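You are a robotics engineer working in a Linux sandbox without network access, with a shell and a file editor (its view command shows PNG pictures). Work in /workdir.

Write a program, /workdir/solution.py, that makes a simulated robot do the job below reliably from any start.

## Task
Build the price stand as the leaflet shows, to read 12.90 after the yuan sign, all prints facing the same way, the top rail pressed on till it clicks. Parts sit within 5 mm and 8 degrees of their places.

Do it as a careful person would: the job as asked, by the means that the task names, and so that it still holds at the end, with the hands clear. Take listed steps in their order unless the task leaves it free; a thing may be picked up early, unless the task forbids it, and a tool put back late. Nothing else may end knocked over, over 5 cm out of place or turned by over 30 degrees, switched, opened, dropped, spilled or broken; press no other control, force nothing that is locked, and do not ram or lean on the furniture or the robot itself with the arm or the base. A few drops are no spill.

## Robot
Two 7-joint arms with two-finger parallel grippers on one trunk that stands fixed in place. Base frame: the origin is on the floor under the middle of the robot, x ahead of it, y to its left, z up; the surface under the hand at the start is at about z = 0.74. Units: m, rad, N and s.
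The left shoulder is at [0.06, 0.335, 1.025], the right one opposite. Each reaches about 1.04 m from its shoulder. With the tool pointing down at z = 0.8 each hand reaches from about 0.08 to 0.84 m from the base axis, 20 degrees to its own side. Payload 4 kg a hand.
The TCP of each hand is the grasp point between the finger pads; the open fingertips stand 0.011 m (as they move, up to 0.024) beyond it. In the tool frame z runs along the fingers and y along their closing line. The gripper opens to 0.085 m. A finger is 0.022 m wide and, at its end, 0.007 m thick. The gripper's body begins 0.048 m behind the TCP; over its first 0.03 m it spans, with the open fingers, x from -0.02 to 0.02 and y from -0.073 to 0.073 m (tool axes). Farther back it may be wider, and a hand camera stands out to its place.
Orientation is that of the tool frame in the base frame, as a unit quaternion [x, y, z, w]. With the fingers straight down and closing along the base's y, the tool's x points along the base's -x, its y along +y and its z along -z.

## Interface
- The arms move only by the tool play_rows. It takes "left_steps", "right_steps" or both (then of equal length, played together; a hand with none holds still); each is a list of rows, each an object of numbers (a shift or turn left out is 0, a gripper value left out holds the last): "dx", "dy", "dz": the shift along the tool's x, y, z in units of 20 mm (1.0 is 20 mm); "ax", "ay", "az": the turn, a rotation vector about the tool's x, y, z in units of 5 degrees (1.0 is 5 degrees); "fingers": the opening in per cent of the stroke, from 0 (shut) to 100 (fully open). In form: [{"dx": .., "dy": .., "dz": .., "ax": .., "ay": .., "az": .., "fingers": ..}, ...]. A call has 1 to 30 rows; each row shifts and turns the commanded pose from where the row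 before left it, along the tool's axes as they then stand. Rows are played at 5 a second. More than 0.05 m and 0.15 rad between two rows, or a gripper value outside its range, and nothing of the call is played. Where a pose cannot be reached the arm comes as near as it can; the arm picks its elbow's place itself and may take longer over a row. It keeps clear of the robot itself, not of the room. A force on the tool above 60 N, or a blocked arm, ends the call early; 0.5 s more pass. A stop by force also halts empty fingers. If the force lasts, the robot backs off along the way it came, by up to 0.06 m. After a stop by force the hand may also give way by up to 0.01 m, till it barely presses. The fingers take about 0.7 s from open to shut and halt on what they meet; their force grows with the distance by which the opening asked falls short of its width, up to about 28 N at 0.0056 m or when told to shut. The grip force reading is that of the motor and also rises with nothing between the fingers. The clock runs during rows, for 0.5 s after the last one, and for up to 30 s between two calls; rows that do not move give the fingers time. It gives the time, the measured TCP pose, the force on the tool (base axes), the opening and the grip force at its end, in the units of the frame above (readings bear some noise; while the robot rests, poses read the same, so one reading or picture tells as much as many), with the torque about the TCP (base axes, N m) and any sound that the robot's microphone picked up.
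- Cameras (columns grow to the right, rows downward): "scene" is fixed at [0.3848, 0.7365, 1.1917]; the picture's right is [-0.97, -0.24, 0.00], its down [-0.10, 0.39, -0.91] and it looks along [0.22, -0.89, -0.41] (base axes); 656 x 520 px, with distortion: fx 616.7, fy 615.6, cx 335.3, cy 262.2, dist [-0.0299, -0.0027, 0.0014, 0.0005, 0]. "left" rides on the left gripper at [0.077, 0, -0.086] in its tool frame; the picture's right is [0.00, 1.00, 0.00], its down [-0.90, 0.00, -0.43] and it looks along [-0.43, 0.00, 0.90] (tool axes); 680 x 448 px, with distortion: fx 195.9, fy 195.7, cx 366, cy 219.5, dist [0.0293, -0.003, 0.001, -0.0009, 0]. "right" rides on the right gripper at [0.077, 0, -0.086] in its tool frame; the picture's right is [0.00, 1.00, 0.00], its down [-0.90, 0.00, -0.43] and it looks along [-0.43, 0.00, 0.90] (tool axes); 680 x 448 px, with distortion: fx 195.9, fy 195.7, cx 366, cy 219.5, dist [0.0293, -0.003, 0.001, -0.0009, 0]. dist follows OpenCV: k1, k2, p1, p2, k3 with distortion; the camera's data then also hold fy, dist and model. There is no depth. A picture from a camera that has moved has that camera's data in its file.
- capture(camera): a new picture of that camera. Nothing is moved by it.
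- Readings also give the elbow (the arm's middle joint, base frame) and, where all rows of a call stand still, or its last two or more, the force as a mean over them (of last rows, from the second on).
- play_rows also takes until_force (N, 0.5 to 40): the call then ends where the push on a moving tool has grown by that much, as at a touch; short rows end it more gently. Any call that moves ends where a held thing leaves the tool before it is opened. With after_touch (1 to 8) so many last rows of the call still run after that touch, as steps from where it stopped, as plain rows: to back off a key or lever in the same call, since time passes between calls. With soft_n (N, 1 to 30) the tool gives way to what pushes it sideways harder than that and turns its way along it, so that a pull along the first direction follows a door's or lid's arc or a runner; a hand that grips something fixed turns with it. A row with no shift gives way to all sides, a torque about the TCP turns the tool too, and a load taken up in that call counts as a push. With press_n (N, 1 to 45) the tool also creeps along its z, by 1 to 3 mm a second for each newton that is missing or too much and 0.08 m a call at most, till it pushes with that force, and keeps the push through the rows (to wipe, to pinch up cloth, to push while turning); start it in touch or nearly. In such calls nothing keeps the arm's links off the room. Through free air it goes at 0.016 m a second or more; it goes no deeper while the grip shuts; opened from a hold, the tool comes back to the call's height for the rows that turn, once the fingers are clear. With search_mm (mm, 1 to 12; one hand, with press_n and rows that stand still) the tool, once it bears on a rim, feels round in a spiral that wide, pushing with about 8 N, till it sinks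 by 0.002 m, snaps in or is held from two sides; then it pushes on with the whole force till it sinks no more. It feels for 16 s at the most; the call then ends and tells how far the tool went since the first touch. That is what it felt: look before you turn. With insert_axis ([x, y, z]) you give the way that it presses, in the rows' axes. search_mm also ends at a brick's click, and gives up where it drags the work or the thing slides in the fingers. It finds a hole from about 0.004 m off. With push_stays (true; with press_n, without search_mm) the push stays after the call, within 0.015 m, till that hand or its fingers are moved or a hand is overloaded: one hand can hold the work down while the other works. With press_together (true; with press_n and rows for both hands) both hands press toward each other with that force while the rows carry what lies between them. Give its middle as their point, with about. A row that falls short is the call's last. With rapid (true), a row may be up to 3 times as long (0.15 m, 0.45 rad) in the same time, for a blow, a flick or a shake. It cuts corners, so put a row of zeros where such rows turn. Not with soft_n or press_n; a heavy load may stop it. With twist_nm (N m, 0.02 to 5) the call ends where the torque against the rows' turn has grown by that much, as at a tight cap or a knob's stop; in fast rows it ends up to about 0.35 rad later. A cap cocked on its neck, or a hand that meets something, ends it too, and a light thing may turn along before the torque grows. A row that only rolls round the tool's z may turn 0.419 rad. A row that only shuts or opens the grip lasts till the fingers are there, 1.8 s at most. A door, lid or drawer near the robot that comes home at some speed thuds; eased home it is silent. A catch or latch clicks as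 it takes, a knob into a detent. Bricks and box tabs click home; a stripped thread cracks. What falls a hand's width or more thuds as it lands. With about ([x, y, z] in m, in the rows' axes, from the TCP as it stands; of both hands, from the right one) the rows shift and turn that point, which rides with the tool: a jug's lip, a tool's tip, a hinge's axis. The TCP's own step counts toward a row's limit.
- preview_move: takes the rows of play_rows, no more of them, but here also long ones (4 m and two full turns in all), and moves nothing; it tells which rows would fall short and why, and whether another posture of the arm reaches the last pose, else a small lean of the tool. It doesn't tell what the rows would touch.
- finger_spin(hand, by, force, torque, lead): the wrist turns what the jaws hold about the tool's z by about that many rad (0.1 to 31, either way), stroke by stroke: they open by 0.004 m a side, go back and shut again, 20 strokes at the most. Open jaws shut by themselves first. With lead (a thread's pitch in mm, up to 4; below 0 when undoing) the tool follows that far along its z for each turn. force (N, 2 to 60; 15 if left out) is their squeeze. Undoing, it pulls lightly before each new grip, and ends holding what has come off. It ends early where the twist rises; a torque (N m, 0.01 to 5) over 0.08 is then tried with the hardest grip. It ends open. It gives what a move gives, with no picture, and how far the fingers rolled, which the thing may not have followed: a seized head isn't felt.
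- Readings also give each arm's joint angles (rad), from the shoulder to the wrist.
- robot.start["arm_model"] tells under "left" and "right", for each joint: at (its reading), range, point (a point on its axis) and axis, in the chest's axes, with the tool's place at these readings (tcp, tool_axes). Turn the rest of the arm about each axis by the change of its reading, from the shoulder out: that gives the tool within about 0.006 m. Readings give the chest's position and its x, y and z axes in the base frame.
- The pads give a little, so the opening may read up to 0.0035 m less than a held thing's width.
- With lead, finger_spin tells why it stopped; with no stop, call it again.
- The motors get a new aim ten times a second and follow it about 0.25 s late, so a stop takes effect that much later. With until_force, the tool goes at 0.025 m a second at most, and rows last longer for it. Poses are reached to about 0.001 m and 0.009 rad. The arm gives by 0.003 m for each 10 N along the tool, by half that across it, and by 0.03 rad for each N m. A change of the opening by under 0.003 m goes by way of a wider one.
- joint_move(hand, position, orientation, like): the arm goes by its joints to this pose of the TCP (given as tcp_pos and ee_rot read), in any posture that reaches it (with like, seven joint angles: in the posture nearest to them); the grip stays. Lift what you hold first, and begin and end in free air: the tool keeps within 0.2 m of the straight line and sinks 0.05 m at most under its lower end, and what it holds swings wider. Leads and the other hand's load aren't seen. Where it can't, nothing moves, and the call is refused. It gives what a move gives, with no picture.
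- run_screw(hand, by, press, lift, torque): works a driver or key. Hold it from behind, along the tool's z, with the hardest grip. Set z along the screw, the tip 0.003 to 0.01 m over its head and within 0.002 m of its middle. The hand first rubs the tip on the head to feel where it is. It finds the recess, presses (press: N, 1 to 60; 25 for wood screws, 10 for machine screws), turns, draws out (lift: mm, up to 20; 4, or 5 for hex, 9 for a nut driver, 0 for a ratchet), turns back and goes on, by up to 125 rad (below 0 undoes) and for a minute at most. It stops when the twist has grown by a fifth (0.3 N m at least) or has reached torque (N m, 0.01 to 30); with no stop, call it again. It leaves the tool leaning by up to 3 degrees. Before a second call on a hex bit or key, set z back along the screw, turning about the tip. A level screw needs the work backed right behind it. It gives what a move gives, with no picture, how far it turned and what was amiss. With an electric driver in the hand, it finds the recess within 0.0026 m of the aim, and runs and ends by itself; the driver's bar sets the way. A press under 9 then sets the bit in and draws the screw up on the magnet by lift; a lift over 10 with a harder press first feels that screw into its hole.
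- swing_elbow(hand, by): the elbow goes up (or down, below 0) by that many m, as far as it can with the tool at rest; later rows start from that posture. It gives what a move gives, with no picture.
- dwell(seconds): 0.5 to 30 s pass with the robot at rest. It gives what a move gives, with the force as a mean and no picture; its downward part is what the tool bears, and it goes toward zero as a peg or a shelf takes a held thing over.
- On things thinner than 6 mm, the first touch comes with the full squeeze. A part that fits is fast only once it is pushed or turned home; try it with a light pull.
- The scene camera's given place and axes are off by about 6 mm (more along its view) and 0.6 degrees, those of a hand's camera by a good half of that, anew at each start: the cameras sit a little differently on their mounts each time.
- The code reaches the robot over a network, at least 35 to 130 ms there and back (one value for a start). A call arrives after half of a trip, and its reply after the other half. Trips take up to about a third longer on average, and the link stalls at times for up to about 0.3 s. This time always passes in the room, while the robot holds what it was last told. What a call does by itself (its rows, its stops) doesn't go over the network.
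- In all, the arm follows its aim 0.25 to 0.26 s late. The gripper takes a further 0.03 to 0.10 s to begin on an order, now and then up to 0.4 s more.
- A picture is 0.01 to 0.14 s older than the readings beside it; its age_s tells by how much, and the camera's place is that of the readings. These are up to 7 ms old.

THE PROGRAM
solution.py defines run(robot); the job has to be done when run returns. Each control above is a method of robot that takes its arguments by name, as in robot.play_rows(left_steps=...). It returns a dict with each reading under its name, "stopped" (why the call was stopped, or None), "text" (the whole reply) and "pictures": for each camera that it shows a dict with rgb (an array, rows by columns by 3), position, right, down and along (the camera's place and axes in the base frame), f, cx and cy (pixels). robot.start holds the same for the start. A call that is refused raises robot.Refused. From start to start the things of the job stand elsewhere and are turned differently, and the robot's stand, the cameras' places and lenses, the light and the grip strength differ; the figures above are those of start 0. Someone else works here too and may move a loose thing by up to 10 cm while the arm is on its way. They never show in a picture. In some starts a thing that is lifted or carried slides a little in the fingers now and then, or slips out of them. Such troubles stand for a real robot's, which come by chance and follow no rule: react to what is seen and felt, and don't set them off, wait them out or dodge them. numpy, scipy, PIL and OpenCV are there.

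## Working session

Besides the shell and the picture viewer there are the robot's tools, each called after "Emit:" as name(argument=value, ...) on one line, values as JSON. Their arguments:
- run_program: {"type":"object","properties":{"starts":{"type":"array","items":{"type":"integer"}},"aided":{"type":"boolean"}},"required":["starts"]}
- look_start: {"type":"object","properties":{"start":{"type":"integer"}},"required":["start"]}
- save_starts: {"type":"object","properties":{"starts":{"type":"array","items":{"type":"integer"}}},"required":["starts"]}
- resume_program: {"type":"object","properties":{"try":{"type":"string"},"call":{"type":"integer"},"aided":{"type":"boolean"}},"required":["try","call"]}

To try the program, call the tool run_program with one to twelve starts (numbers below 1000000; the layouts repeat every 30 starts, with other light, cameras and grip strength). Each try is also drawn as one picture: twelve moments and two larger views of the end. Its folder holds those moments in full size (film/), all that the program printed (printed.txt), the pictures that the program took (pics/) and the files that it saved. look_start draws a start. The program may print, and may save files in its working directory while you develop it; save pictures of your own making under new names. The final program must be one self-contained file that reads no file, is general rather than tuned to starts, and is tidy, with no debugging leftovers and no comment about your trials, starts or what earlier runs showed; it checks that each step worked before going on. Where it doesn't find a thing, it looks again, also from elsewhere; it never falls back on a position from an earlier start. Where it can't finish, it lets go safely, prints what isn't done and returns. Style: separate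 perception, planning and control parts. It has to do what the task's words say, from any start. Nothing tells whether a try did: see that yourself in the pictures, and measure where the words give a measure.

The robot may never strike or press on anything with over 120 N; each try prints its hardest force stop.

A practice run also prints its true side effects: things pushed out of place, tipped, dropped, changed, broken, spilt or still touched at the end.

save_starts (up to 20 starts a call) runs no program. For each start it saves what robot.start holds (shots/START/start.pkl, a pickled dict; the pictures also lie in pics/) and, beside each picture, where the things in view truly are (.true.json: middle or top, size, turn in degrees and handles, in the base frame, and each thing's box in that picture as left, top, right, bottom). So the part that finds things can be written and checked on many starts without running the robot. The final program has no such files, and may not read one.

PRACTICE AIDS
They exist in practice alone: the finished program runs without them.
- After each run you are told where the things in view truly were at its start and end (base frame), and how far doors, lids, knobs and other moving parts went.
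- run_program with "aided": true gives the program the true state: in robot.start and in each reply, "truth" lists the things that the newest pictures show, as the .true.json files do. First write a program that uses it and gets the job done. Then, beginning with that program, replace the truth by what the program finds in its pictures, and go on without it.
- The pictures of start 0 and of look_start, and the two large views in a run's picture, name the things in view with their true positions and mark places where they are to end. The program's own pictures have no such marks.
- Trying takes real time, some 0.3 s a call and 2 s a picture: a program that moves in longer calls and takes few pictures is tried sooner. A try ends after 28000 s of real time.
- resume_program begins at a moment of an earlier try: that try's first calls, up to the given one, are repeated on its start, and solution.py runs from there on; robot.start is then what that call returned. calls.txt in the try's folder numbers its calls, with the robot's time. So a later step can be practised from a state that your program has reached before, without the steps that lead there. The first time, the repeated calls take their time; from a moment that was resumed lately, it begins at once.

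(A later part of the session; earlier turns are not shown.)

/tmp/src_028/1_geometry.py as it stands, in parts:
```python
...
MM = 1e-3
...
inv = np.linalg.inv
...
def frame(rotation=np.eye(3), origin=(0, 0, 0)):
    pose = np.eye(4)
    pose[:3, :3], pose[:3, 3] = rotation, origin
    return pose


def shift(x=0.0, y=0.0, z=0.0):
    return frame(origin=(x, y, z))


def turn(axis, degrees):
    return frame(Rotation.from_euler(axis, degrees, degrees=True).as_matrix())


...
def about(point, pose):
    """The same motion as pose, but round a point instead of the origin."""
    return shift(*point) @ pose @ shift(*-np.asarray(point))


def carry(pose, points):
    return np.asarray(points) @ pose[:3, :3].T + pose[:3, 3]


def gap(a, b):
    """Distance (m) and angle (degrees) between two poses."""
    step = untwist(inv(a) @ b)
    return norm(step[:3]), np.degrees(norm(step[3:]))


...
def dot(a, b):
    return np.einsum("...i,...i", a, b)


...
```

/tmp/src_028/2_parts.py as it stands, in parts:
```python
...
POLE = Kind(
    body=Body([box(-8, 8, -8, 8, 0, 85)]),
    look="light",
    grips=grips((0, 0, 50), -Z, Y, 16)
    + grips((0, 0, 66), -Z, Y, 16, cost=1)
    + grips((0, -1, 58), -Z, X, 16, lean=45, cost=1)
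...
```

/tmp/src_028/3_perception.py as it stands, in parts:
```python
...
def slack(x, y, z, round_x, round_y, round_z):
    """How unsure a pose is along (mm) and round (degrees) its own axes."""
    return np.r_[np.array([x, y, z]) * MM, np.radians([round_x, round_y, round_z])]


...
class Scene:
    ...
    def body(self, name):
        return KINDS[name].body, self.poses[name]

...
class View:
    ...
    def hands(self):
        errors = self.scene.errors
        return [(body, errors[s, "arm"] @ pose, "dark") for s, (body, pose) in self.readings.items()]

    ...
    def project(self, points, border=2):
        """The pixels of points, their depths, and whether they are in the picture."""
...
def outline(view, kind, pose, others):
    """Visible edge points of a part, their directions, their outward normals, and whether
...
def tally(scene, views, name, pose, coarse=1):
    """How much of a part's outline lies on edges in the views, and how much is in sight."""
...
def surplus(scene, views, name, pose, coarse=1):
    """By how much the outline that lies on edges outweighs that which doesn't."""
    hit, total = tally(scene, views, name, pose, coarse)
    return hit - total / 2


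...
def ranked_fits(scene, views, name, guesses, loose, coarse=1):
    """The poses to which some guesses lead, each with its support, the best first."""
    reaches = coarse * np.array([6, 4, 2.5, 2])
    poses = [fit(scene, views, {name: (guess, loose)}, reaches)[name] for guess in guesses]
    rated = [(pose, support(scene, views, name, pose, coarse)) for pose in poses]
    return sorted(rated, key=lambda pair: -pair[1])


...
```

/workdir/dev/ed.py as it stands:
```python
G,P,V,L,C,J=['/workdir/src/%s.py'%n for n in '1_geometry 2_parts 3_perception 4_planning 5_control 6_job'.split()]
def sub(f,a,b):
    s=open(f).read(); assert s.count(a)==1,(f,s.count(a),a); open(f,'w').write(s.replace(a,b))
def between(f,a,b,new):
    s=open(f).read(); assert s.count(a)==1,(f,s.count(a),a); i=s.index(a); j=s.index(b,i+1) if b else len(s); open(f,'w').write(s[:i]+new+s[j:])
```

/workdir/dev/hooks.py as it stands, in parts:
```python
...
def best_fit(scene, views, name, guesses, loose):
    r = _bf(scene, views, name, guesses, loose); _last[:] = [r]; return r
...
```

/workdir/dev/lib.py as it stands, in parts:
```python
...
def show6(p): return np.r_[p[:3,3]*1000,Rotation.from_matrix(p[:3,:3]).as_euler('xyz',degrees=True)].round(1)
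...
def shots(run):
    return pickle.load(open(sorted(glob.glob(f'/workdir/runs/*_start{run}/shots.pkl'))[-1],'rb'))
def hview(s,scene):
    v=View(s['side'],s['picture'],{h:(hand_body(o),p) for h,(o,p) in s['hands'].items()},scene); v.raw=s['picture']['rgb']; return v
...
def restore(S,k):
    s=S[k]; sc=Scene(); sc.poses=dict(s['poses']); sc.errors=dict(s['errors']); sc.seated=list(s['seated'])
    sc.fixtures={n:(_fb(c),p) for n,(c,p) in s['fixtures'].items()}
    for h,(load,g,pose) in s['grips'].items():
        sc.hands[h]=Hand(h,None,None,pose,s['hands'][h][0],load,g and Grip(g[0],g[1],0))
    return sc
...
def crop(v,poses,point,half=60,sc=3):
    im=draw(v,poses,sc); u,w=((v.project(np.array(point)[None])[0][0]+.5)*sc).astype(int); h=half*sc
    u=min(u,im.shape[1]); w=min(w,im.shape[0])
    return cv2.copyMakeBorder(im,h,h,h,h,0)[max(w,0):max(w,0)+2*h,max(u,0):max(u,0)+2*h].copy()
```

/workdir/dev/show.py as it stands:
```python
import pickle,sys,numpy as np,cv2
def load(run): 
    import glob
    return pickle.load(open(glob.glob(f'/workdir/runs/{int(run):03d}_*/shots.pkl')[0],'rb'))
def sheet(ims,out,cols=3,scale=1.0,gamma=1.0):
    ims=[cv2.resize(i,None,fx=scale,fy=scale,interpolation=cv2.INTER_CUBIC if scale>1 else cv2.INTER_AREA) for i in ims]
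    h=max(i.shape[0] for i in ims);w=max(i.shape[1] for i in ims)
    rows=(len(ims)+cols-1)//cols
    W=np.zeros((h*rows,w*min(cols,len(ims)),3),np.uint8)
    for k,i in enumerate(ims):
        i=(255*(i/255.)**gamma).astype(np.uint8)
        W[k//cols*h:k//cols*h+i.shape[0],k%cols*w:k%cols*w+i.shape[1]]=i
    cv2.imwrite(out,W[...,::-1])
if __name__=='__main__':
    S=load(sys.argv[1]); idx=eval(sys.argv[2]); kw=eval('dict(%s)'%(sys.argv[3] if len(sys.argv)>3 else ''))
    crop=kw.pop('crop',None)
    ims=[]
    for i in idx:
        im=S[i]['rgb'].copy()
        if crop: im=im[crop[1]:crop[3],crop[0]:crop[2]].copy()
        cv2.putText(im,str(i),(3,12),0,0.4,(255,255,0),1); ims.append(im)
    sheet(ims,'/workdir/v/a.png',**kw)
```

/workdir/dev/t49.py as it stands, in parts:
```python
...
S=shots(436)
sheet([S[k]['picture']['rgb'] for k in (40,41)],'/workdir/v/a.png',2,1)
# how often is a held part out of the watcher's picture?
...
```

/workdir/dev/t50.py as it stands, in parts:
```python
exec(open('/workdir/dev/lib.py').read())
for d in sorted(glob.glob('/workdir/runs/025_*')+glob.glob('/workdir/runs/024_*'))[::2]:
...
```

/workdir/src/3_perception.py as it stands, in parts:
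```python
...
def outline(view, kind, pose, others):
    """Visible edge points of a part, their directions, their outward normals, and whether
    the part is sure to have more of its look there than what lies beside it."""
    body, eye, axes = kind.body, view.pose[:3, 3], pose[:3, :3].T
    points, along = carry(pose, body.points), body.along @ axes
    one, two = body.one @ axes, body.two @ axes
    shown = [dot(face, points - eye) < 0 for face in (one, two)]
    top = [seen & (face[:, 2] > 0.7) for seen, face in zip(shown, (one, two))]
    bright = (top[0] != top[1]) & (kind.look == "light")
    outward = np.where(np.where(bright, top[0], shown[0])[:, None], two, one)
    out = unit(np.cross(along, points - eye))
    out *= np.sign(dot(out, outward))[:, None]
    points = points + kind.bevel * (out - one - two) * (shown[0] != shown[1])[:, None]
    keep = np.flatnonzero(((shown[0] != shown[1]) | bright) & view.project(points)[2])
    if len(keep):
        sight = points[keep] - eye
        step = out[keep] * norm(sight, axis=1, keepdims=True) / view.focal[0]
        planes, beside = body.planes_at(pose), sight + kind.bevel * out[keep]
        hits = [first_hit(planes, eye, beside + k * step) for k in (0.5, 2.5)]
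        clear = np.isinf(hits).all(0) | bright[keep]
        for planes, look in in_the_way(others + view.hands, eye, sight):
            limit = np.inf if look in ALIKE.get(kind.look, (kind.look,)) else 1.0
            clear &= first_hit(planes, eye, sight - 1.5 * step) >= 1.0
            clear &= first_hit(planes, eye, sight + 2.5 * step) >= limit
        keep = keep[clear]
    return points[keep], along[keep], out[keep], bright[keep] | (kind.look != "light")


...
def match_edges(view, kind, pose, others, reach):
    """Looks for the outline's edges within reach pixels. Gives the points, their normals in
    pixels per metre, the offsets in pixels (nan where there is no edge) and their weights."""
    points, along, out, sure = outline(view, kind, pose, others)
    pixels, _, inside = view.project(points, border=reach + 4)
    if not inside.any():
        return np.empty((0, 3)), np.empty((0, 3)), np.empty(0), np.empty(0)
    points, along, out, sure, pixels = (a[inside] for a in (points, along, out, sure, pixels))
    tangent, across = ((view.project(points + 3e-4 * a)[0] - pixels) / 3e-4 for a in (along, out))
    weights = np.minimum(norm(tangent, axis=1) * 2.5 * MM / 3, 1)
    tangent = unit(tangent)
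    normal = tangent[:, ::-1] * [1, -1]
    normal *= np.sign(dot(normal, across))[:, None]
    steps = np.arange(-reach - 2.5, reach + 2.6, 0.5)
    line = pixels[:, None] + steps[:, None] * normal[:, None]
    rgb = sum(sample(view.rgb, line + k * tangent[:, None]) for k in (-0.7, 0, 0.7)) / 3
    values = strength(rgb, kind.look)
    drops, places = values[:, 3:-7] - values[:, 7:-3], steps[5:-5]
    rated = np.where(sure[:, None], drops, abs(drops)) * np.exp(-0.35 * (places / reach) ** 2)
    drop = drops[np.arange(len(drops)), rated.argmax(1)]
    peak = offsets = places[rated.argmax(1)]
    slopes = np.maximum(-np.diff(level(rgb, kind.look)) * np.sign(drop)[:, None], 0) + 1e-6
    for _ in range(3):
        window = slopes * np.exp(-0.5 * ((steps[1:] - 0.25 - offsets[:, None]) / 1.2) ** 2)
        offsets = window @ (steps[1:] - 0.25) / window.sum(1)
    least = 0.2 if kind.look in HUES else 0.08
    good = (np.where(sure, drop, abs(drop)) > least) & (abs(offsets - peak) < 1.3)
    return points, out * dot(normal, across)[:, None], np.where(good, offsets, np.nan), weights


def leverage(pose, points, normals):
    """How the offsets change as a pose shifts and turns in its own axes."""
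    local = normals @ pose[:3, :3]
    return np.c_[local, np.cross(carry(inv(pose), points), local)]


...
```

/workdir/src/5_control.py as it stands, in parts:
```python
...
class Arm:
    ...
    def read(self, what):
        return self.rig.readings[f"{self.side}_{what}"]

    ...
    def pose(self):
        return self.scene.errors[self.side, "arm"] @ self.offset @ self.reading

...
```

```bash
cd /workdir && sed -n 69,131p runs/029_start444/log.txt | cut -c1-200; sed -n 205,218p src/2_parts.py; cat > dev/t51.py <<'EOF'
exec(open('/workdir/dev/lib.py').read())
S=shots(444); ims=[]
for k in (22,23,24,25,26,27,30,31,32,33,34,35,36,37,38,42,43,44):
    sc=restore(S,k); kp=k+2 if k<38 and k%2==0 else k+1
    p=S[k]['poses'].get('pole',S[38]['poses']['pole']); v=hview(S[k],sc)
    t=S[k]['truth'].get('pole')
    im=cv2.resize(crop(v,{'pole':p},carry(p,POLE.body.middle),55,3),(300,300),interpolation=cv2.INTER_AREA); cv2.putText(im,'%d'%k,(3,14),0,.5,(0,0,255)); ims.append(im)
sheet(ims,'/workdir/v/a.png',6,1)
EOF
python3 dev/t51.py
```

```text
 149.9  do_step  pole
 149.9    take_hold  pole
 156.0      . swing left {} [552.5 171.6 866.3] 0.036 [-0.5, 0.0, 0.0] [0.328, 0.3123, 1.347] []
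 156.8      go left [554. 172. 861.  -0.   0.  91.] j67 [56. 58.] ey 0.3089
 156.8      confirm pole [21] sup 0.55 moved (-0.6 0.1 -0.0|0.1 -0.0 0.1) 
 156.8      close_on left pole grasp(left w16 o36 (0.0 0.0 74.1|180.0 0.0 0.0))
 157.8        . play_ left {'until_force': 8} [555.3 172.4 850.1] 0.036 [0.2, 0.2, 0.2]  []
 160.7        . play_ left {'until_force': 5} [554.1 171.7 819.1] 0.036 [0.0, 0.9, 0.2]  []
 161.7        . play_ left {} [554.3 171.5 820.4] 0.016 [-0.5, 0.0, -1.2]  []
 163.0    insert  left
 165.6      go left [452.  15. 892.  -0.  -0.  94.] j67 [59. 34.] ey 0.2278
 165.6      confirm foot [22, 23] sup 0.73 moved (0.1 0.0 -0.3|0.0 -0.0 0.0) 
 165.6      load pole [22, 23] sup 0.77 slid (11.3 -0.1 1.0|0.1 -7.3 0.3)  off seat (12.7 0.1 61.8|-0.0 -7.3 0.4)
 165.6      SETBACK the pole has shifted in the fingers
 172.9    insert  left
 172.9      NO WAY left [452.  17. 892.   7.   1.  94.]
 183.1      go right [ 360. -370. 1000.   -0.   -0.  -90.] j67 [64. 98.] ey -0.3357
 184.1      go left [452.  17. 892.   7.   1.  94.] j67 [67. 32.] ey 0.1987
 188.6      go right [ 418. -158.  893.   30.    0.  180.] j67 [46. 32.] ey -0.3281
 188.6      confirm foot [24, 25] sup 0.79 moved (-0.3 -0.1 -0.6|0.0 0.0 0.1) 
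 188.6      load pole [24, 25] sup 0.73 slid (-2.5 0.2 0.1|-0.3 1.5 0.2)  off seat (-2.7 0.6 59.8|-0.2 1.5 -0.0)
 192.0      . play_ left {'until_force': 8} [451.8  17.9 870.8] 0.016 [-0.2, 1.4, -0.5]  []
 195.8      confirm foot [26, 27] sup 0.82 moved (0.1 -0.2 -0.2|0.0 0.0 -0.0) 
 195.8      load pole [26, 27] sup 0.57 slid (4.0 0.0 -0.7|-0.1 -2.7 0.1)  off seat (4.1 0.6 38.8|-0.1 -2.5 0.1)
 196.7      . play_ left {'until_force': 8} [452.3  16.8 871.7] 0.016 [0.0, -0.3, -1.0]  []
 200.5      confirm foot [28, 29] sup 0.83 moved (-0.1 0.0 0.0|0.0 0.0 -0.0) 
 200.5      load pole [28, 29] sup 0.57 slid (3.4 0.1 -0.2|-0.2 -2.5 0.2)  off seat (3.1 -0.4 38.7|-0.5 -2.3 0.3)
 201.5      . play_ left {'until_force': 8} [452.   17.  871.8] 0.016 [-0.6, -0.2, -0.7]  []
 202.4      confirm foot [30, 31] sup 0.82 moved (-0.0 0.0 -0.1|0.0 0.0 0.0) 
 202.4      load pole [30, 31] sup 0.55 slid (5.5 -0.0 -0.5|-0.0 -3.5 0.0)  off seat (5.2 -0.2 39.4|0.2 -3.6 -0.2)
 203.4      . play_ left {'until_force': 8} [451.4  17.  872.3] 0.016 [-0.4, -0.7, 0.2]  []
 209.2      . play_ left {'until_force': 4} [450.9  18.4 865.5] 0.016 [-0.1, 0.5, -0.2]  []
 210.9      . play_ left {'press_n': 5} [450.4  19.6 858.8] 0.016 [-0.1, 3.0, 1.4]  []
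 215.1      . play_ left {'press_n': 10.0} [450.2  27.1 831.5] 0.016 [-1.7, 2.5, 9.2]  []
 215.1      load pole [32, 33] sup 0.59 slid (9.0 0.0 8.7|-0.3 2.5 0.0)  off seat (-0.8 -0.6 6.4|-0.6 2.9 -0.1)
 221.2      check_seat pole [34, 35] sup 0.49 off seat (-0.8 -1.1 8.6|-1.5 2.7 -0.2) high 
 221.2    tamp  pole
 225.7      go left [ 452.   14.  896.   -0.    0. -176.] j67 [ 58. -42.] ey 0.1796
 227.0      . play_ left {'until_force': 8} [450.8  15.4 878.8] 0.0001 [-0.3, 0.0, 0.4]  []
 232.1      . play_ left {'until_force': 3} [452.1  14.1 872.9] 0.0001 [0.7, 0.2, 0.1]  []
 235.6      . play_ left {'press_n': 12.5} [453.8   2.9 854.9] 0.0001 [-0.6, -2.9, 12.4]  []
 237.4      . play_ left {'press_n': 2} [452.5   4.9 856.5] 0.0001 [0.2, -1.7, 3.7]  []
 238.5      check_seat pole [36, 37] sup 0.43 off seat (0.8 -0.0 -6.4|0.2 0.8 -0.1) out 
 238.5    take_hold  pole
 243.2      go left [ 391.  197.  919.  -36.   21. -150.] j67 [72. -6.] ey 0.3711
 245.7      go right [ 452.   13.  866.    1.   -0. -176.] j67 [ 56. -22.] ey -0.1143
 245.7      confirm pole [38] sup 0.43 moved (0.7 -0.3 -0.0|0.0 -0.0 -0.1) 
 245.7      close_on right pole grasp(right w16 o36 (0.0 0.0 74.1|180.0 0.0 180.0))
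 246.8        . play_ right {'until_force': 8} [451.9  12.6 855.4] 0.0359 [-0.2, 0.2, -0.7]  []
 248.2        . play_ right {'until_force': 5} [452.2  12.1 842.4] 0.0359 [0.1, 0.2, -0.9]  []
 249.4        SETBACK the fingers met something on the way to the pole
 250.9    find_again  pole
 253.5      go right [ 420. -130.  908.    0.    0.  180.] j67 [ 53. -16.] ey -0.2063
 253.5      NO WAY right [ 353.  122.  908.   -0.    0. -150.]
 260.1      go left [ 360.  370. 1000.    0.   -0.   90.] j67 [64. 97.] ey 0.3407
 262.5      go right [ 353.  122.  908.   -0.    0. -150.] j67 [ 64. -19.] ey -0.093
 265.9      go right [343. -86. 908.  -0.  -0. -60.] j67 [49. 76.] ey -0.253
 265.9      study  pole (455.8 20.2 755.8|-4.6 3.2 -178.1)
 270.2        go right [399. -71. 854.  -0.  -0. -60.] j67 [44. 80.] ey -0.2163
 272.4        go right [557.  20. 854.  -0.  -0. -60.] j67 [65. 83.] ey -0.1572
 276.2        go right [ 463.  -96.  828.   13.    8. -150.] j67 [49. 30.] ey -0.2231
 276.2        way round pole [42, 43, 44] (455.3 15.3 751.9|-1.1 2.1 -176.1) lead inf sup 0.30
 276.2      survey  False
    + pinches((-60, 60, -2, 2, 0, 36), (Y, Z)),
    prints=(Print(shift(y=-2 * MM), (-54, 54, 10, 28), [[(-47, 18), (-24, 18)]], 16, "red", 0.3),),
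    depth=8 * MM,
)
POLE = Kind(
    body=Body([box(-8, 8, -8, 8, 0, 85)]),
    look="light",
    grips=grips((0, 0, 50), -Z, Y, 16)
    + grips((0, 0, 66), -Z, Y, 16, cost=1)
    + grips((0, -1, 58), -Z, X, 16, lean=45, cost=1)
    + pinches((-8, 8, -8, 8, 0, 85), (X,)),
    twins=tuple(end @ turn("z", 90 * k) for end in turned_over(42.5 * MM)[::2] for k in range(4)),
    depth=34 * MM,
    push=10.0,
```

View /workdir/v/a.png

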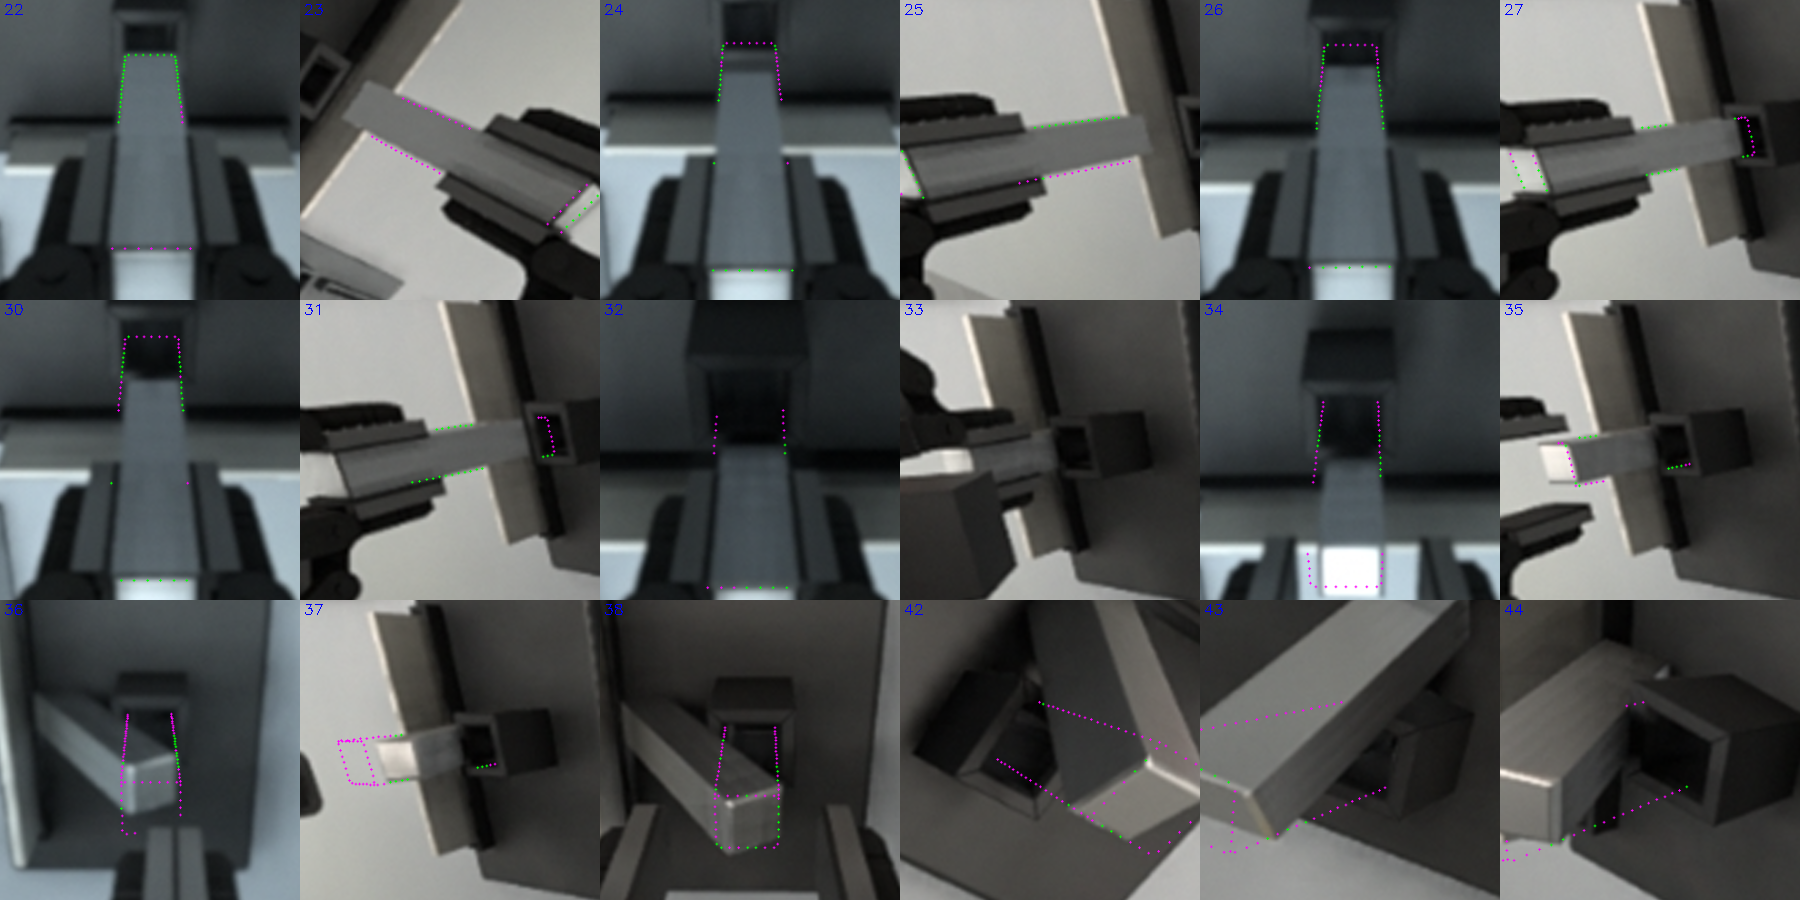

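```bash
cd /workdir && cat > dev/t51.py <<'EOF'
exec(open('/workdir/dev/lib.py').read())
S=shots(444); ims=[]
g0=S[22]['grips']['left'][1][0]
for k in (22,24,26,28,30):
    sc=restore(S,k); V=[hview(S[j],sc) for j in (k,k+1)]; h=sc.hands['left']; nominal=h.pose@inv(g0)
    loose = (slack(2, 0.3, 3, 0.5, 1.5, 0.7).reshape(2, 3) @ abs(g0[:3,:3]).T).ravel()
    gs=[nominal@shift(x=x*MM,z=z*MM)@about(70*MM*Z,turn('y',a)) for x in(-3,0,3) for z in (-6,0,6) for a in (-10,-5,0,5,10)]
    fits=ranked_fits(sc,V,'pole',gs,loose); seen=[]
    fits.sort(key=lambda f:-surplus(sc,V,'pole',f[0]))
    for p,s in fits:
        if all(gap(p,q)[0]>2*MM for q in seen):
            seen.append(p); print(k,'%.2f'%s,show6(inv(nominal)@p),'surplus %.1f'%surplus(sc,V,'pole',p),[np.round(tally(sc,[v],'pole',p)) for v in V])
        if len(seen)>3: break
    if k in(22,24):
        for p in seen[:3]:
            for v in V: ims.append(cv2.resize(crop(v,{'pole':p},carry(nominal,POLE.body.middle),55,4),(330,330),interpolation=cv2.INTER_AREA))
sheet(ims,'/workdir/v/a.png',6,1)
EOF
OMP_NUM_THREADS=1 python3 dev/t51.py
```

```text
22 0.77 [11.3 -0.1  0.9  0.1 -7.4  0.1] surplus 28.5 [array([41., 46.]), array([30., 38.])]
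22 0.72 [ 9.7 -0.1 -3.9  0.3 -9.5  0.2] surplus 24.8 [array([37., 46.]), array([30., 40.])]
22 0.69 [ 15.7  -0.    1.3  -0.  -10.2   0.2] surplus 23.0 [array([36., 49.]), array([32., 42.])]
22 0.71 [ 6.9 -0.1  1.   0.2 -4.2  0.1] surplus 22.0 [array([32., 43.]), array([29., 34.])]
24 0.74 [ 8.8  0.1  1.3 -0.3 -5.4  0.3] surplus 22.8 [array([26., 34.]), array([32., 36.])]
24 0.73 [ 0.6 -0.1  0.2  0.1 -0.8  0.2] surplus 20.5 [array([20., 28.]), array([32., 35.])]
24 0.72 [ 4.2  0.   0.7 -0.1 -2.7  0.3] surplus 20.1 [array([20., 30.]), array([32., 34.])]
24 0.64 [-1.8 -0.3 -5.4  0.4 -2.6  0. ] surplus 13.4 [array([22., 26.]), array([21., 35.])]
26 0.72 [ 0.9 -0.1  0.1  0.2 -0.8 -0. ] surplus 19.4 [array([29., 36.]), array([22., 26.])]
26 0.60 [13.6  0.1 -0.1 -0.2 -9.5  0.1] surplus 12.6 [array([31., 45.]), array([20., 32.])]
26 0.61 [ 6.4  0.   0.2  0.  -4.2  0.1] surplus 12.0 [array([27., 40.]), array([19., 27.])]
26 0.55 [11.5  0.1  0.3 -0.2 -7.6  0.1] surplus 8.3 [array([26., 44.]), array([21., 33.])]
28 0.71 [ 1.1 -0.1  0.7  0.1 -0.8  0. ] surplus 16.6 [array([25., 32.]), array([17., 19.])]
28 0.66 [ 8.6 -0.  -0.  -0.1 -6.2  0.1] surplus 14.7 [array([29., 38.]), array([15., 21.])]
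28 0.64 [ 6.5 -0.  -1.5 -0.  -5.8  0. ] surplus 13.1 [array([30., 37.]), array([13., 21.])]
28 0.66 [ 4.8 -0.   8.9  0.  -6.8  0.1] surplus 11.7 [array([25., 33.]), array([7., 8.])]
30 0.63 [14.3  0.1  2.7 -0.4 -8.1  0.2] surplus 14.9 [array([36., 49.]), array([15., 24.])]
30 0.64 [ 5.7 -0.1 -1.9  0.1 -5.2  0. ] surplus 11.5 [array([23., 33.]), array([13., 14.])]
30 0.65 [ 0.2 -0.2 -1.9  0.2 -1.6 -0. ] surplus 11.1 [array([23., 29.]), array([7., 9.])]
30 0.62 [ 7.4 -0.  -0.6  0.  -5.5  0.1] surplus 10.6 [array([21., 33.]), array([13., 14.])]
```

View /workdir/v/a.png

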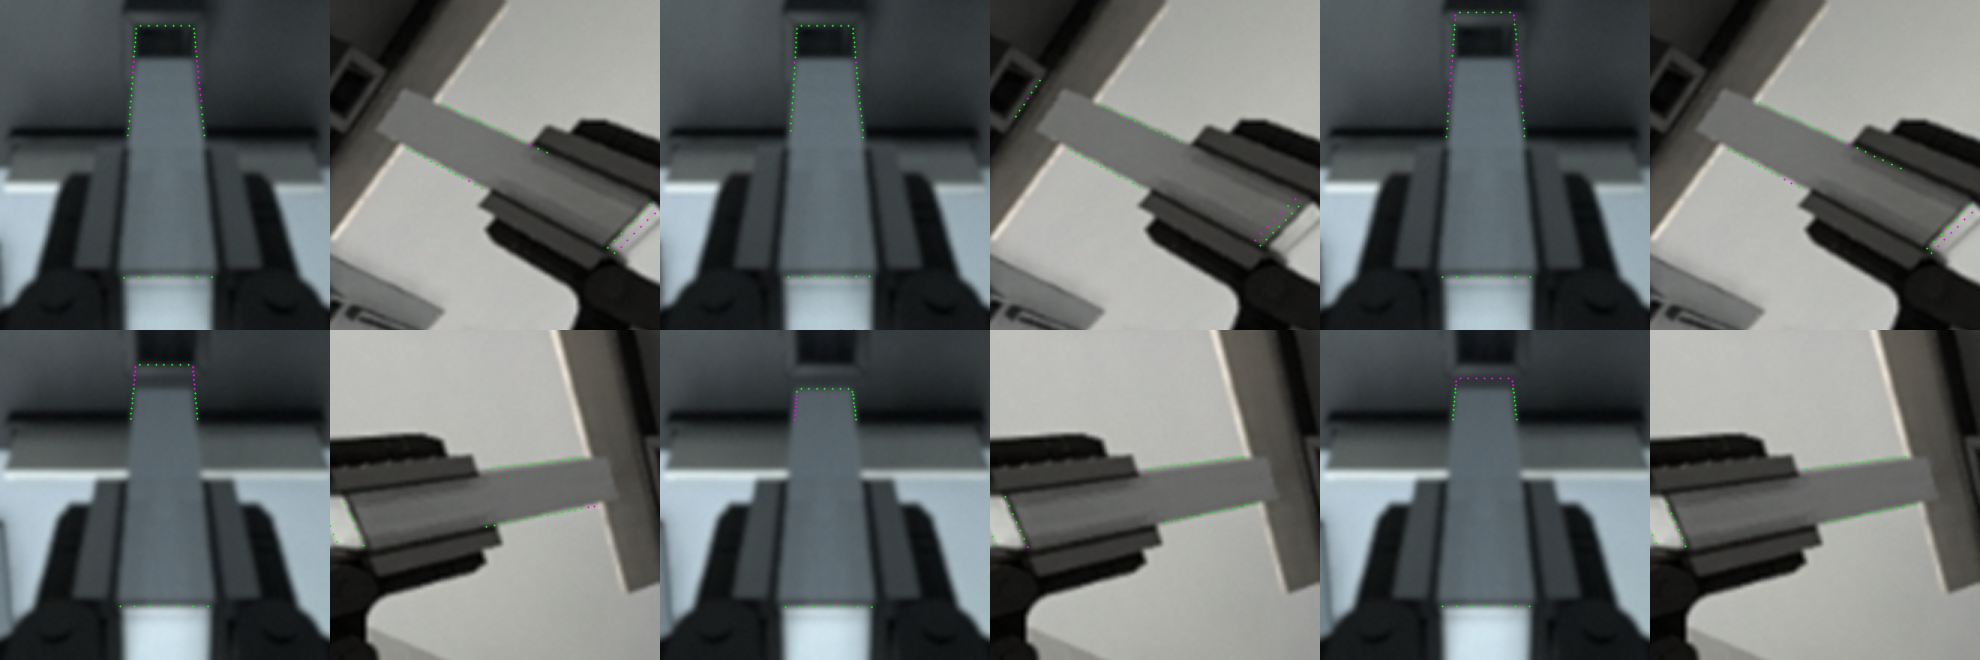

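```bash
cd /workdir && cat dev/t43.py; cat dev/t44.py; sed -n '/^class Body/,/^def first_hit/p' src/1_geometry.py; ls runs | cut -c1-3 | uniq -c | tail -14; du -sh runs
```

```text
# in-hand fits: old against new on all first looks
exec(open('/workdir/dev/lib.py').read())
import re
old={}; exec(open('/tmp/src_024/3_perception.py').read()[open('/tmp/src_024/3_perception.py').read().index('def measure_load'):],globals(),old); old=old['measure_load']
n=0; T=0
for d in sorted(glob.glob('/workdir/runs/02[034]_start*'))[int(sys.argv[1])::2]:
    S=pickle.load(open(d+'/shots.pkl','rb'))
    for m in re.finditer(r'load (.*?) \[(\d+), (\d+)\] sup',open(d+'/log.txt').read()):
        name,ks=m[1],[int(m[2]),int(m[3])]; r=[]
        for f in (old,measure_load):
            sc=restore(S,ks[1]); V=[hview(S[k],sc) for k in ks]; h=[h for h in sc.hands.values() if h.load==name][0]; p0=sc.poses[name]
            t=time.time(); s=f(sc,V,h); r.append((s,sc.poses[name])); t=time.time()-t
        n+=1; T+=t; dd,an=gap(r[0][1],r[1][1])
        if dd>1.5*MM or an>1.5:
            tr=S[ks[1]]['truth'].get(name) or S[ks[0]]['truth'].get(name)
            print(d[-3:],name,ks,*['%.2f %s %s'%(s,show6(inv(p0)@p)[[0,2,4]],tr and round(norm(carry(p,KINDS[name].body.middle)-tr['centre'])*1000,1)) for s,p in r],flush=True)
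print(n,T/n)
exec(open('/workdir/dev/lib.py').read())
for st,kk in ((302,(86,)),(421,(22,24,26,28,30,32))):
    S=shots(st)
    for k in kk:
        sc=restore(S,k+1); V=[hview(S[j],sc) for j in (k,k+1)]; h=[h for h in sc.hands.values() if h.load][0]; p0=sc.poses[h.load]
        t=time.time(); s=measure_load(sc,V,h); p=sc.poses[h.load]
        print(st,k,'%.2f'%s,show6(inv(p0)@p),show6(inv(h.pose)@p@shift(z=.085)),is_pinched(h,p0),'%.1fs'%(time.time()-t))
class Body:
    """A rigid shape made of convex solids, with points along its outer edges."""

    FACES = np.array(
        [(0, 1, 2, 3), (4, 5, 6, 7), (0, 1, 5, 4), (1, 2, 6, 5), (2, 3, 7, 6), (3, 0, 4, 7)]
    )

    def __init__(self, solids, spacing=2.5 * MM):
        self.corners = np.array(solids)
        a, b, c, _ = self.corners[:, self.FACES].transpose(2, 0, 1, 3)
        normals = unit(np.cross(b - a, c - a) / MM**2)
        normals *= np.sign(dot(normals, a - self.corners.mean(1, keepdims=True)))[..., None]
        self.planes = np.concatenate([normals, -dot(normals, a)[..., None]], axis=2)
        self.low, self.high = self.corners.min((0, 1)), self.corners.max((0, 1))
        self.middle, self.radius = (self.low + self.high) / 2, norm(self.high - self.low) / 2
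        self._sample_edges(normals, spacing)

    def _sample_edges(self, normals, spacing):
        """Sets points on the edges, the edges' directions and their two faces' normals."""
        rows = []
        for i, j in itertools.combinations(range(6), 2):
            shared = np.intersect1d(self.FACES[i], self.FACES[j])
            for corners, faces in zip(self.corners, normals) if len(shared) else ():
                a, b = corners[shared]
                count = int(np.ceil(norm(b - a) / spacing))
                for share in (np.arange(count) + 0.5) / count:
                    rows.append((a + share * (b - a), unit(b - a), faces[i], faces[j]))
        points, _, one, two = np.array(rows).transpose(1, 0, 2)
        outer = np.ones(len(points), bool)
        for way in (one - two, two - one, one + two):
            outer &= self.distance(points + 0.1 * MM * way) > 0
        self.points, self.along, self.one, self.two = np.array(rows)[outer].transpose(1, 0, 2)

    def distance(self, points):
        """How far points are from the body at least; below zero inside it."""
        return (self.planes[..., :3] @ points.T + self.planes[..., 3:]).max(1).min(0)

    @cached_property
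    def skin(self):
        return np.r_[self.points, self.corners.reshape(-1, 3)]

    @cached_property
    def lattices(self):
        """For each solid, points along its edges and diagonals."""
        i, j = np.triu_indices(8, 1)
        a, b = self.corners[:, i], self.corners[:, j]
        return np.concatenate([self.corners, (2 * a + b) / 3, (a + 2 * b) / 3], axis=1)

    def planes_at(self, pose):
        return self.planes @ inv(pose)


def clearance(a, pose_a, b, pose_b, enough=0.04):
    """The gap between two bodies, as far as it is less than enough."""
    least = enough
    for one, two, relative in ((a, b, inv(pose_b) @ pose_a), (b, a, inv(pose_a) @ pose_b)):
        if norm(carry(relative, one.middle) - two.middle) > one.radius + two.radius + enough:
            break
        points = carry(relative, one.skin)
        points = points[((points > two.low - enough) & (points < two.high + enough)).all(1)]
        if len(points):
            least = min(least, two.distance(points).min())
    return least


      2 016
     10 017
      2 018
      2 019
      6 020
      4 021
      6 022
      6 023
     10 024
     10 025
      1 026
      6 027
      6 028
     10 029
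12G	runs
```

```bash
cd /workdir && cp -r src /tmp/src_029 && python3 - <<'EOF'
exec(open('/workdir/dev/ed.py').read())
sub(V,'''    """Visible edge points of a part, their directions, their outward normals, and whether
    the part is sure to have more of its look there than what lies beside it."""''','''    """Visible edge points of a part, their directions, their outward normals, the normals of
    the faces that they bound, and whether such a face is sure to have more of the part's look
    than what lies beside it."""''')
sub(V,'''    outward = np.where(np.where(bright, top[0], shown[0])[:, None], two, one)
''','''    faces = np.where(np.where(bright, top[0], shown[0])[:, None], one, two)
''')
sub(V,"out *= np.sign(dot(out, outward))[:, None]","out *= np.sign(dot(out, one + two - faces))[:, None]")
sub(V,"return points[keep], along[keep], out[keep], bright[keep] | (kind.look != \"light\")","return points[keep], along[keep], out[keep], faces[keep], bright[keep] | (kind.look != \"light\")")
sub(V,'''    points, along, out, sure = outline(view, kind, pose, others)
    pixels, _, inside = view.project(points, border=reach + 4)
''','''    edges = outline(view, kind, pose, others)
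    pixels, _, inside = view.project(edges[0], border=reach + 4)
''')
sub(V,"    points, along, out, sure, pixels = (a[inside] for a in (points, along, out, sure, pixels))\n","    points, along, out, faces, sure, pixels = (a[inside] for a in (*edges, pixels))\n")
sub(V,'''    return points, out * dot(normal, across)[:, None], np.where(good''','''    if kind.look == "light" and EVEN:
        good[good] = is_even(values[good, rated[good].argmax(1) + 1], faces[good])
    return points, out * dot(normal, across)[:, None], np.where(good''')
sub(V,'''def leverage(''','''EVEN = 0.3
def is_even(shades, faces):
    """Whether the shades just inside some edges are like those of their faces' other edges."""
    even = np.ones(len(shades), bool)
    for face in np.unique(faces, axis=0):
        same = faces @ face > 0.9
        even[same] = abs(shades[same] - np.median(shades[same])) < EVEN
    return even


def leverage(''')
EOF
grep -n "outline(" -r src dev/hooks.py dev/lib.py
cat > dev/t52.py <<'EOF'
# supports of light parts at their logged poses, with and without the evenness check
exec(open('/workdir/dev/lib.py').read())
import re, collections
R=collections.defaultdict(list)
for d in sorted(glob.glob('/workdir/runs/02[459]_start*')):
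    if d.endswith('444'): continue
    S=pickle.load(open(d+'/shots.pkl','rb'))
    for m in re.finditer(r'(load|confirm|check_seat|way round) (pole|name plate) \[([\d, ]+)\](.*)',open(d+'/log.txt').read()):
        what,name,ks=m[1],m[2],eval('['+m[3]+']')
        sc=restore(S,ks[-1]); V=[hview(S[k],sc) for k in ks]
        if what=='way round':
            q=[float(x) for x in re.findall(r'-?\d+\.\d',m[4])[:6]]; p=frame(Rotation.from_euler('xyz',q[3:],degrees=True).as_matrix(),np.array(q[:3])/1000)
            if len(sc.poses)<5: continue
        else: p=sc.poses[name]
        r=[]
        for EVEN in (0,.2,.3,.4):
            q,s=best_fit(sc,V,name,[p],slack(1,1,1,1,1,1)); r.append(s)
        R[what,name].append(r)
        if r[0]-r[2]>.13: print(d[-3:],what,name,ks,np.round(r,2))
for k,r in R.items(): r=np.array(r); print(k,len(r),r.mean(0).round(2),np.percentile(r,10,axis=0).round(2),r.min(0).round(2))
EOF
OMP_NUM_THREADS=1 python3 dev/t52.py & sed -i 's/^for k in (22,24,26,28,30):/for k in (22,24,26,28,30):/' dev/t51.py; OMP_NUM_THREADS=1 python3 dev/t51.py; wait
```

```text
src/3_perception.py:347:def outline(view, kind, pose, others):
src/3_perception.py:387:    edges = outline(view, kind, pose, others)
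22 0.69 [ 1.2 -0.2  0.9  0.4 -0.6  0.1] surplus 19.0 [array([27., 38.]), array([28., 34.])]
22 0.62 [ 6.4 -0.1  1.   0.2 -3.8  0.1] surplus 14.0 [array([25., 43.]), array([28., 34.])]
22 0.61 [-1.9 -0.4 -6.   0.3 -2.8 -0.1] surplus 12.8 [array([29., 38.]), array([20., 34.])]
22 0.59 [ 8.7 -0.1  1.3  0.1 -5.2  0.1] surplus 12.3 [array([24., 43.]), array([29., 37.])]
24 0.71 [ 8.9  0.1  1.4 -0.3 -5.3  0.3] surplus 20.1 [array([24., 34.]), array([31., 36.])]
24 0.69 [ 0.5 -0.1  0.1  0.2 -0.8  0.2] surplus 17.7 [array([18., 28.]), array([31., 35.])]
24 0.64 [-1.8 -0.3 -5.4  0.4 -2.6  0. ] surplus 13.4 [array([22., 26.]), array([21., 35.])]
24 0.61 [ 5.   0.   1.2 -0.1 -2.3  0.3] surplus 12.3 [array([14., 30.]), array([31., 34.])]
26 0.65 [ 1.1 -0.1  0.4  0.1 -0.7  0. ] surplus 14.6 [array([27., 37.]), array([19., 26.])]
26 0.62 [ 1.7 -0.   2.8  0.   2.3  0.1] surplus 13.7 [array([29., 40.]), array([22., 36.])]
26 0.54 [-1.1 -0.2 -0.6  0.2  0.4 -0. ] surplus 6.9 [array([18., 35.]), array([19., 25.])]
26 0.49 [ 3.  -0.1 -0.3  0.1 -2.4  0. ] surplus 3.0 [array([21., 37.]), array([13., 26.])]
28 0.66 [ 0.9 -0.1  0.4  0.1 -0.8  0. ] surplus 13.8 [array([23., 32.]), array([16., 19.])]
28 0.60 [ 1.8  0.   3.5 -0.   1.8  0.1] surplus 11.8 [array([26., 40.]), array([20., 28.])]
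28 0.62 [ 4.8 -0.   8.9  0.  -6.8  0.1] surplus 9.8 [array([23., 33.]), array([7., 8.])]
28 0.54 [ 3.  -0.   1.3  0.  -1.6  0.1] surplus 6.4 [array([18., 34.]), array([15., 19.])]
30 0.63 [-0.1 -0.2 -2.6  0.2 -1.7 -0. ] surplus 10.0 [array([23., 29.]), array([7., 9.])]
30 0.60 [ 3.  -0.1  4.8 -0.   0.7  0. ] surplus 9.4 [array([19., 29.]), array([14., 18.])]
30 0.60 [ 0.8 -0.1 -0.4  0.2 -0.8 -0. ] surplus 8.5 [array([20., 29.]), array([7., 9.])]
30 0.59 [ 1.8 -0.1  1.7  0.1 -0.4  0. ] surplus 8.1 [array([20., 29.]), array([7., 9.])]
420 load name plate [29, 30] [0.64 0.37 0.46 0.53]
420 load name plate [31, 32] [0.77 0.4  0.51 0.64]
420 check_seat name plate [33, 34] [0.83 0.46 0.64 0.75]
421 load name plate [15, 16] [0.92 0.65 0.76 0.79]
421 load name plate [17, 18] [0.9  0.57 0.71 0.82]
421 check_seat name plate [19, 20] [0.9  0.49 0.6  0.69]
421 load pole [22, 23] [0.42 0.12 0.24 0.24]
421 load pole [28, 29] [0.5  0.31 0.31 0.31]
421 load pole [30, 31] [0.45 0.25 0.27 0.3 ]
421 load pole [32, 33] [0.42 0.26 0.26 0.29]
421 way round pole [55, 56, 57] [0.36 0.18 0.21 0.23]
421 way round pole [76, 77, 78] [0.27 0.09 0.11 0.15]
421 way round pole [92, 93, 94] [0.34 0.1  0.13 0.13]
421 way round pole [107, 108, 109] [0.4  0.19 0.22 0.28]
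421 way round pole [148, 149, 150] [0.29 0.15 0.15 0.18]
421 way round pole [216, 217, 218] [0.24 0.08 0.11 0.14]
422 load name plate [16, 17] [0.77 0.44 0.51 0.56]
422 load name plate [18, 19] [0.77 0.49 0.54 0.61]
422 check_seat name plate [20, 21] [0.81 0.57 0.65 0.73]
423 load name plate [16, 17] [0.7  0.41 0.54 0.64]
423 load name plate [18, 19] [0.8  0.5  0.6  0.65]
423 load name plate [20, 21] [0.81 0.5  0.59 0.67]
423 load name plate [22, 23] [0.82 0.44 0.59 0.67]
423 load pole [27, 28] [0.7  0.43 0.53 0.67]
423 check_seat pole [31, 32] [0.69 0.48 0.54 0.57]
424 load name plate [16, 17] [0.66 0.41 0.48 0.52]
424 load name plate [18, 19] [0.76 0.39 0.51 0.58]
424 check_seat name plate [20, 21] [0.9  0.6  0.76 0.82]
424 check_seat pole [27, 28] [0.54 0.34 0.37 0.43]
425 load name plate [15, 16] [0.77 0.56 0.62 0.68]
425 load name plate [17, 18] [0.76 0.43 0.53 0.62]
425 check_seat name plate [19, 20] [0.74 0.41 0.53 0.63]
426 load name plate [11, 12] [0.8  0.55 0.66 0.7 ]
426 load name plate [13, 14] [0.8  0.49 0.6  0.7 ]
426 check_seat name plate [15, 16] [0.87 0.48 0.62 0.74]
426 load pole [18, 19] [0.64 0.45 0.49 0.51]
427 load pole [46, 47] [0.77 0.51 0.63 0.71]
428 load name plate [25, 26] [0.88 0.46 0.56 0.68]
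428 load name plate [27, 28] [0.88 0.45 0.57 0.67]
429 confirm name plate [17] [0.83 0.63 0.65 0.72]
429 load name plate [18, 19] [0.75 0.58 0.6  0.63]
429 load name plate [20, 21] [0.75 0.5  0.54 0.57]
429 load name plate [22, 23] [0.82 0.55 0.62 0.72]
429 load name plate [24, 25] [0.84 0.48 0.58 0.73]
429 check_seat name plate [26, 27] [0.77 0.38 0.47 0.55]
430 load name plate [24, 25] [0.76 0.46 0.6  0.71]
431 load name plate [15, 16] [0.78 0.38 0.52 0.61]
431 load name plate [17, 18] [0.8  0.38 0.49 0.59]
431 load pole [22, 23] [0.7  0.5  0.57 0.58]
431 way round name plate [98, 99, 100] [0.92 0.69 0.77 0.83]
432 load name plate [45, 46] [0.84 0.66 0.68 0.69]
432 load name plate [47, 48] [0.75 0.56 0.6  0.62]
432 check_seat name plate [53, 54] [0.72 0.42 0.55 0.58]
433 load name plate [15, 16] [0.71 0.48 0.56 0.61]
433 load name plate [17, 18] [0.86 0.53 0.66 0.73]
433 load name plate [19, 20] [0.85 0.53 0.65 0.7 ]
433 load name plate [21, 22] [0.82 0.53 0.63 0.68]
433 load pole [26, 27] [0.74 0.5  0.58 0.6 ]
433 load pole [28, 29] [0.76 0.56 0.62 0.66]
433 check_seat pole [30, 31] [0.71 0.48 0.55 0.57]
433 confirm pole [35, 36] [0.62 0.36 0.48 0.55]
434 check_seat name plate [21, 22] [0.78 0.42 0.52 0.67]
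434 load pole [24, 25] [0.72 0.51 0.56 0.66]
434 check_seat pole [28, 29] [0.78 0.56 0.58 0.62]
435 load name plate [17, 18] [0.9  0.65 0.77 0.85]
435 check_seat name plate [19, 20] [0.89 0.4  0.49 0.66]
436 load name plate [15, 16] [0.87 0.62 0.71 0.78]
436 load name plate [17, 18] [0.88 0.57 0.67 0.71]
436 check_seat name plate [19, 20] [0.88 0.46 0.53 0.62]
437 load name plate [17, 18] [0.81 0.57 0.65 0.73]
437 check_seat name plate [19, 20] [0.82 0.48 0.59 0.66]
437 load pole [22, 23] [0.77 0.56 0.6  0.62]
438 load name plate [17, 18] [0.84 0.54 0.65 0.75]
438 check_seat name plate [19, 20] [0.75 0.55 0.6  0.65]
438 check_seat pole [26, 27] [0.73 0.57 0.59 0.63]
439 load name plate [22, 23] [0.7  0.43 0.54 0.62]
439 load name plate [24, 25] [0.78 0.38 0.55 0.66]
439 check_seat name plate [26, 27] [0.76 0.43 0.51 0.61]
439 check_seat pole [33, 34] [0.8  0.55 0.63 0.66]
439 confirm pole [36, 37] [0.44 0.28 0.3  0.42]
440 load name plate [59, 60] [0.67 0.33 0.37 0.43]
440 load name plate [61, 62] [0.73 0.51 0.58 0.61]
440 load pole [70, 71] [0.74 0.64 0.59 0.59]
440 confirm pole [83, 84] [0.62 0.37 0.42 0.51]
441 load name plate [15, 16] [0.74 0.47 0.55 0.6 ]
441 load name plate [17, 18] [0.84 0.46 0.58 0.65]
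441 check_seat name plate [19, 20] [0.79 0.54 0.59 0.68]
441 load pole [22, 23] [0.68 0.41 0.47 0.53]
441 check_seat pole [28, 29] [0.64 0.46 0.49 0.53]
441 confirm pole [31, 32] [0.49 0.3  0.35 0.37]
441 confirm pole [33, 34] [0.66 0.41 0.49 0.52]
442 load name plate [13, 14] [0.91 0.57 0.77 0.87]
442 check_seat name plate [15, 16] [0.91 0.5  0.65 0.76]
443 load name plate [24, 25] [0.92 0.55 0.74 0.85]
443 load name plate [26, 27] [0.92 0.55 0.74 0.85]
443 check_seat name plate [28, 29] [0.88 0.41 0.52 0.62]
445 load name plate [15, 16] [0.84 0.53 0.63 0.71]
445 load name plate [17, 18] [0.8  0.49 0.64 0.67]
445 check_seat name plate [19, 20] [0.75 0.57 0.61 0.63]
446 load name plate [18, 19] [0.8  0.55 0.66 0.73]
446 check_seat name plate [20, 21] [0.7  0.48 0.55 0.6 ]
446 load pole [23, 24] [0.74 0.54 0.57 0.61]
447 load name plate [15, 16] [0.89 0.57 0.68 0.72]
447 load name plate [17, 18] [0.9  0.53 0.67 0.75]
447 check_seat name plate [19, 20] [0.89 0.39 0.47 0.57]
448 load name plate [17, 18] [0.91 0.54 0.77 0.84]
448 check_seat name plate [19, 20] [0.9  0.33 0.53 0.71]
448 check_seat pole [26, 27] [0.85 0.65 0.68 0.7 ]
466 load name plate [15, 16] [0.81 0.57 0.64 0.71]
466 load name plate [17, 18] [0.9  0.54 0.65 0.8 ]
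466 check_seat name plate [19, 20] [0.79 0.47 0.61 0.7 ]
('confirm', 'name plate') 41 [0.85 0.78 0.83 0.83] [0.77 0.63 0.71 0.73] [0.44 0.53 0.41 0.41]
('load', 'name plate') 73 [0.81 0.54 0.64 0.7 ] [0.72 0.41 0.52 0.6 ] [0.64 0.33 0.37 0.43]
('check_seat', 'name plate') 29 [0.8  0.48 0.59 0.68] [0.72 0.4  0.49 0.58] [0.43 0.33 0.47 0.55]
('confirm', 'pole') 99 [0.54 0.45 0.48 0.5 ] [0.44 0.32 0.36 0.38] [0.33 0.21 0.28 0.3 ]
('load', 'pole') 75 [0.68 0.54 0.6  0.63] [0.59 0.42 0.5  0.53] [0.42 0.12 0.24 0.24]
('check_seat', 'pole') 29 [0.62 0.47 0.52 0.54] [0.5  0.37 0.41 0.44] [0.12 0.07 0.08 0.08]
('way round', 'pole') 35 [0.41 0.33 0.35 0.36] [0.24 0.11 0.14 0.16] [0.15 0.08 0.11 0.13]
('way round', 'name plate') 16 [0.65 0.59 0.62 0.63] [0.33 0.29 0.32 0.32] [0. 0. 0. 0.]
```

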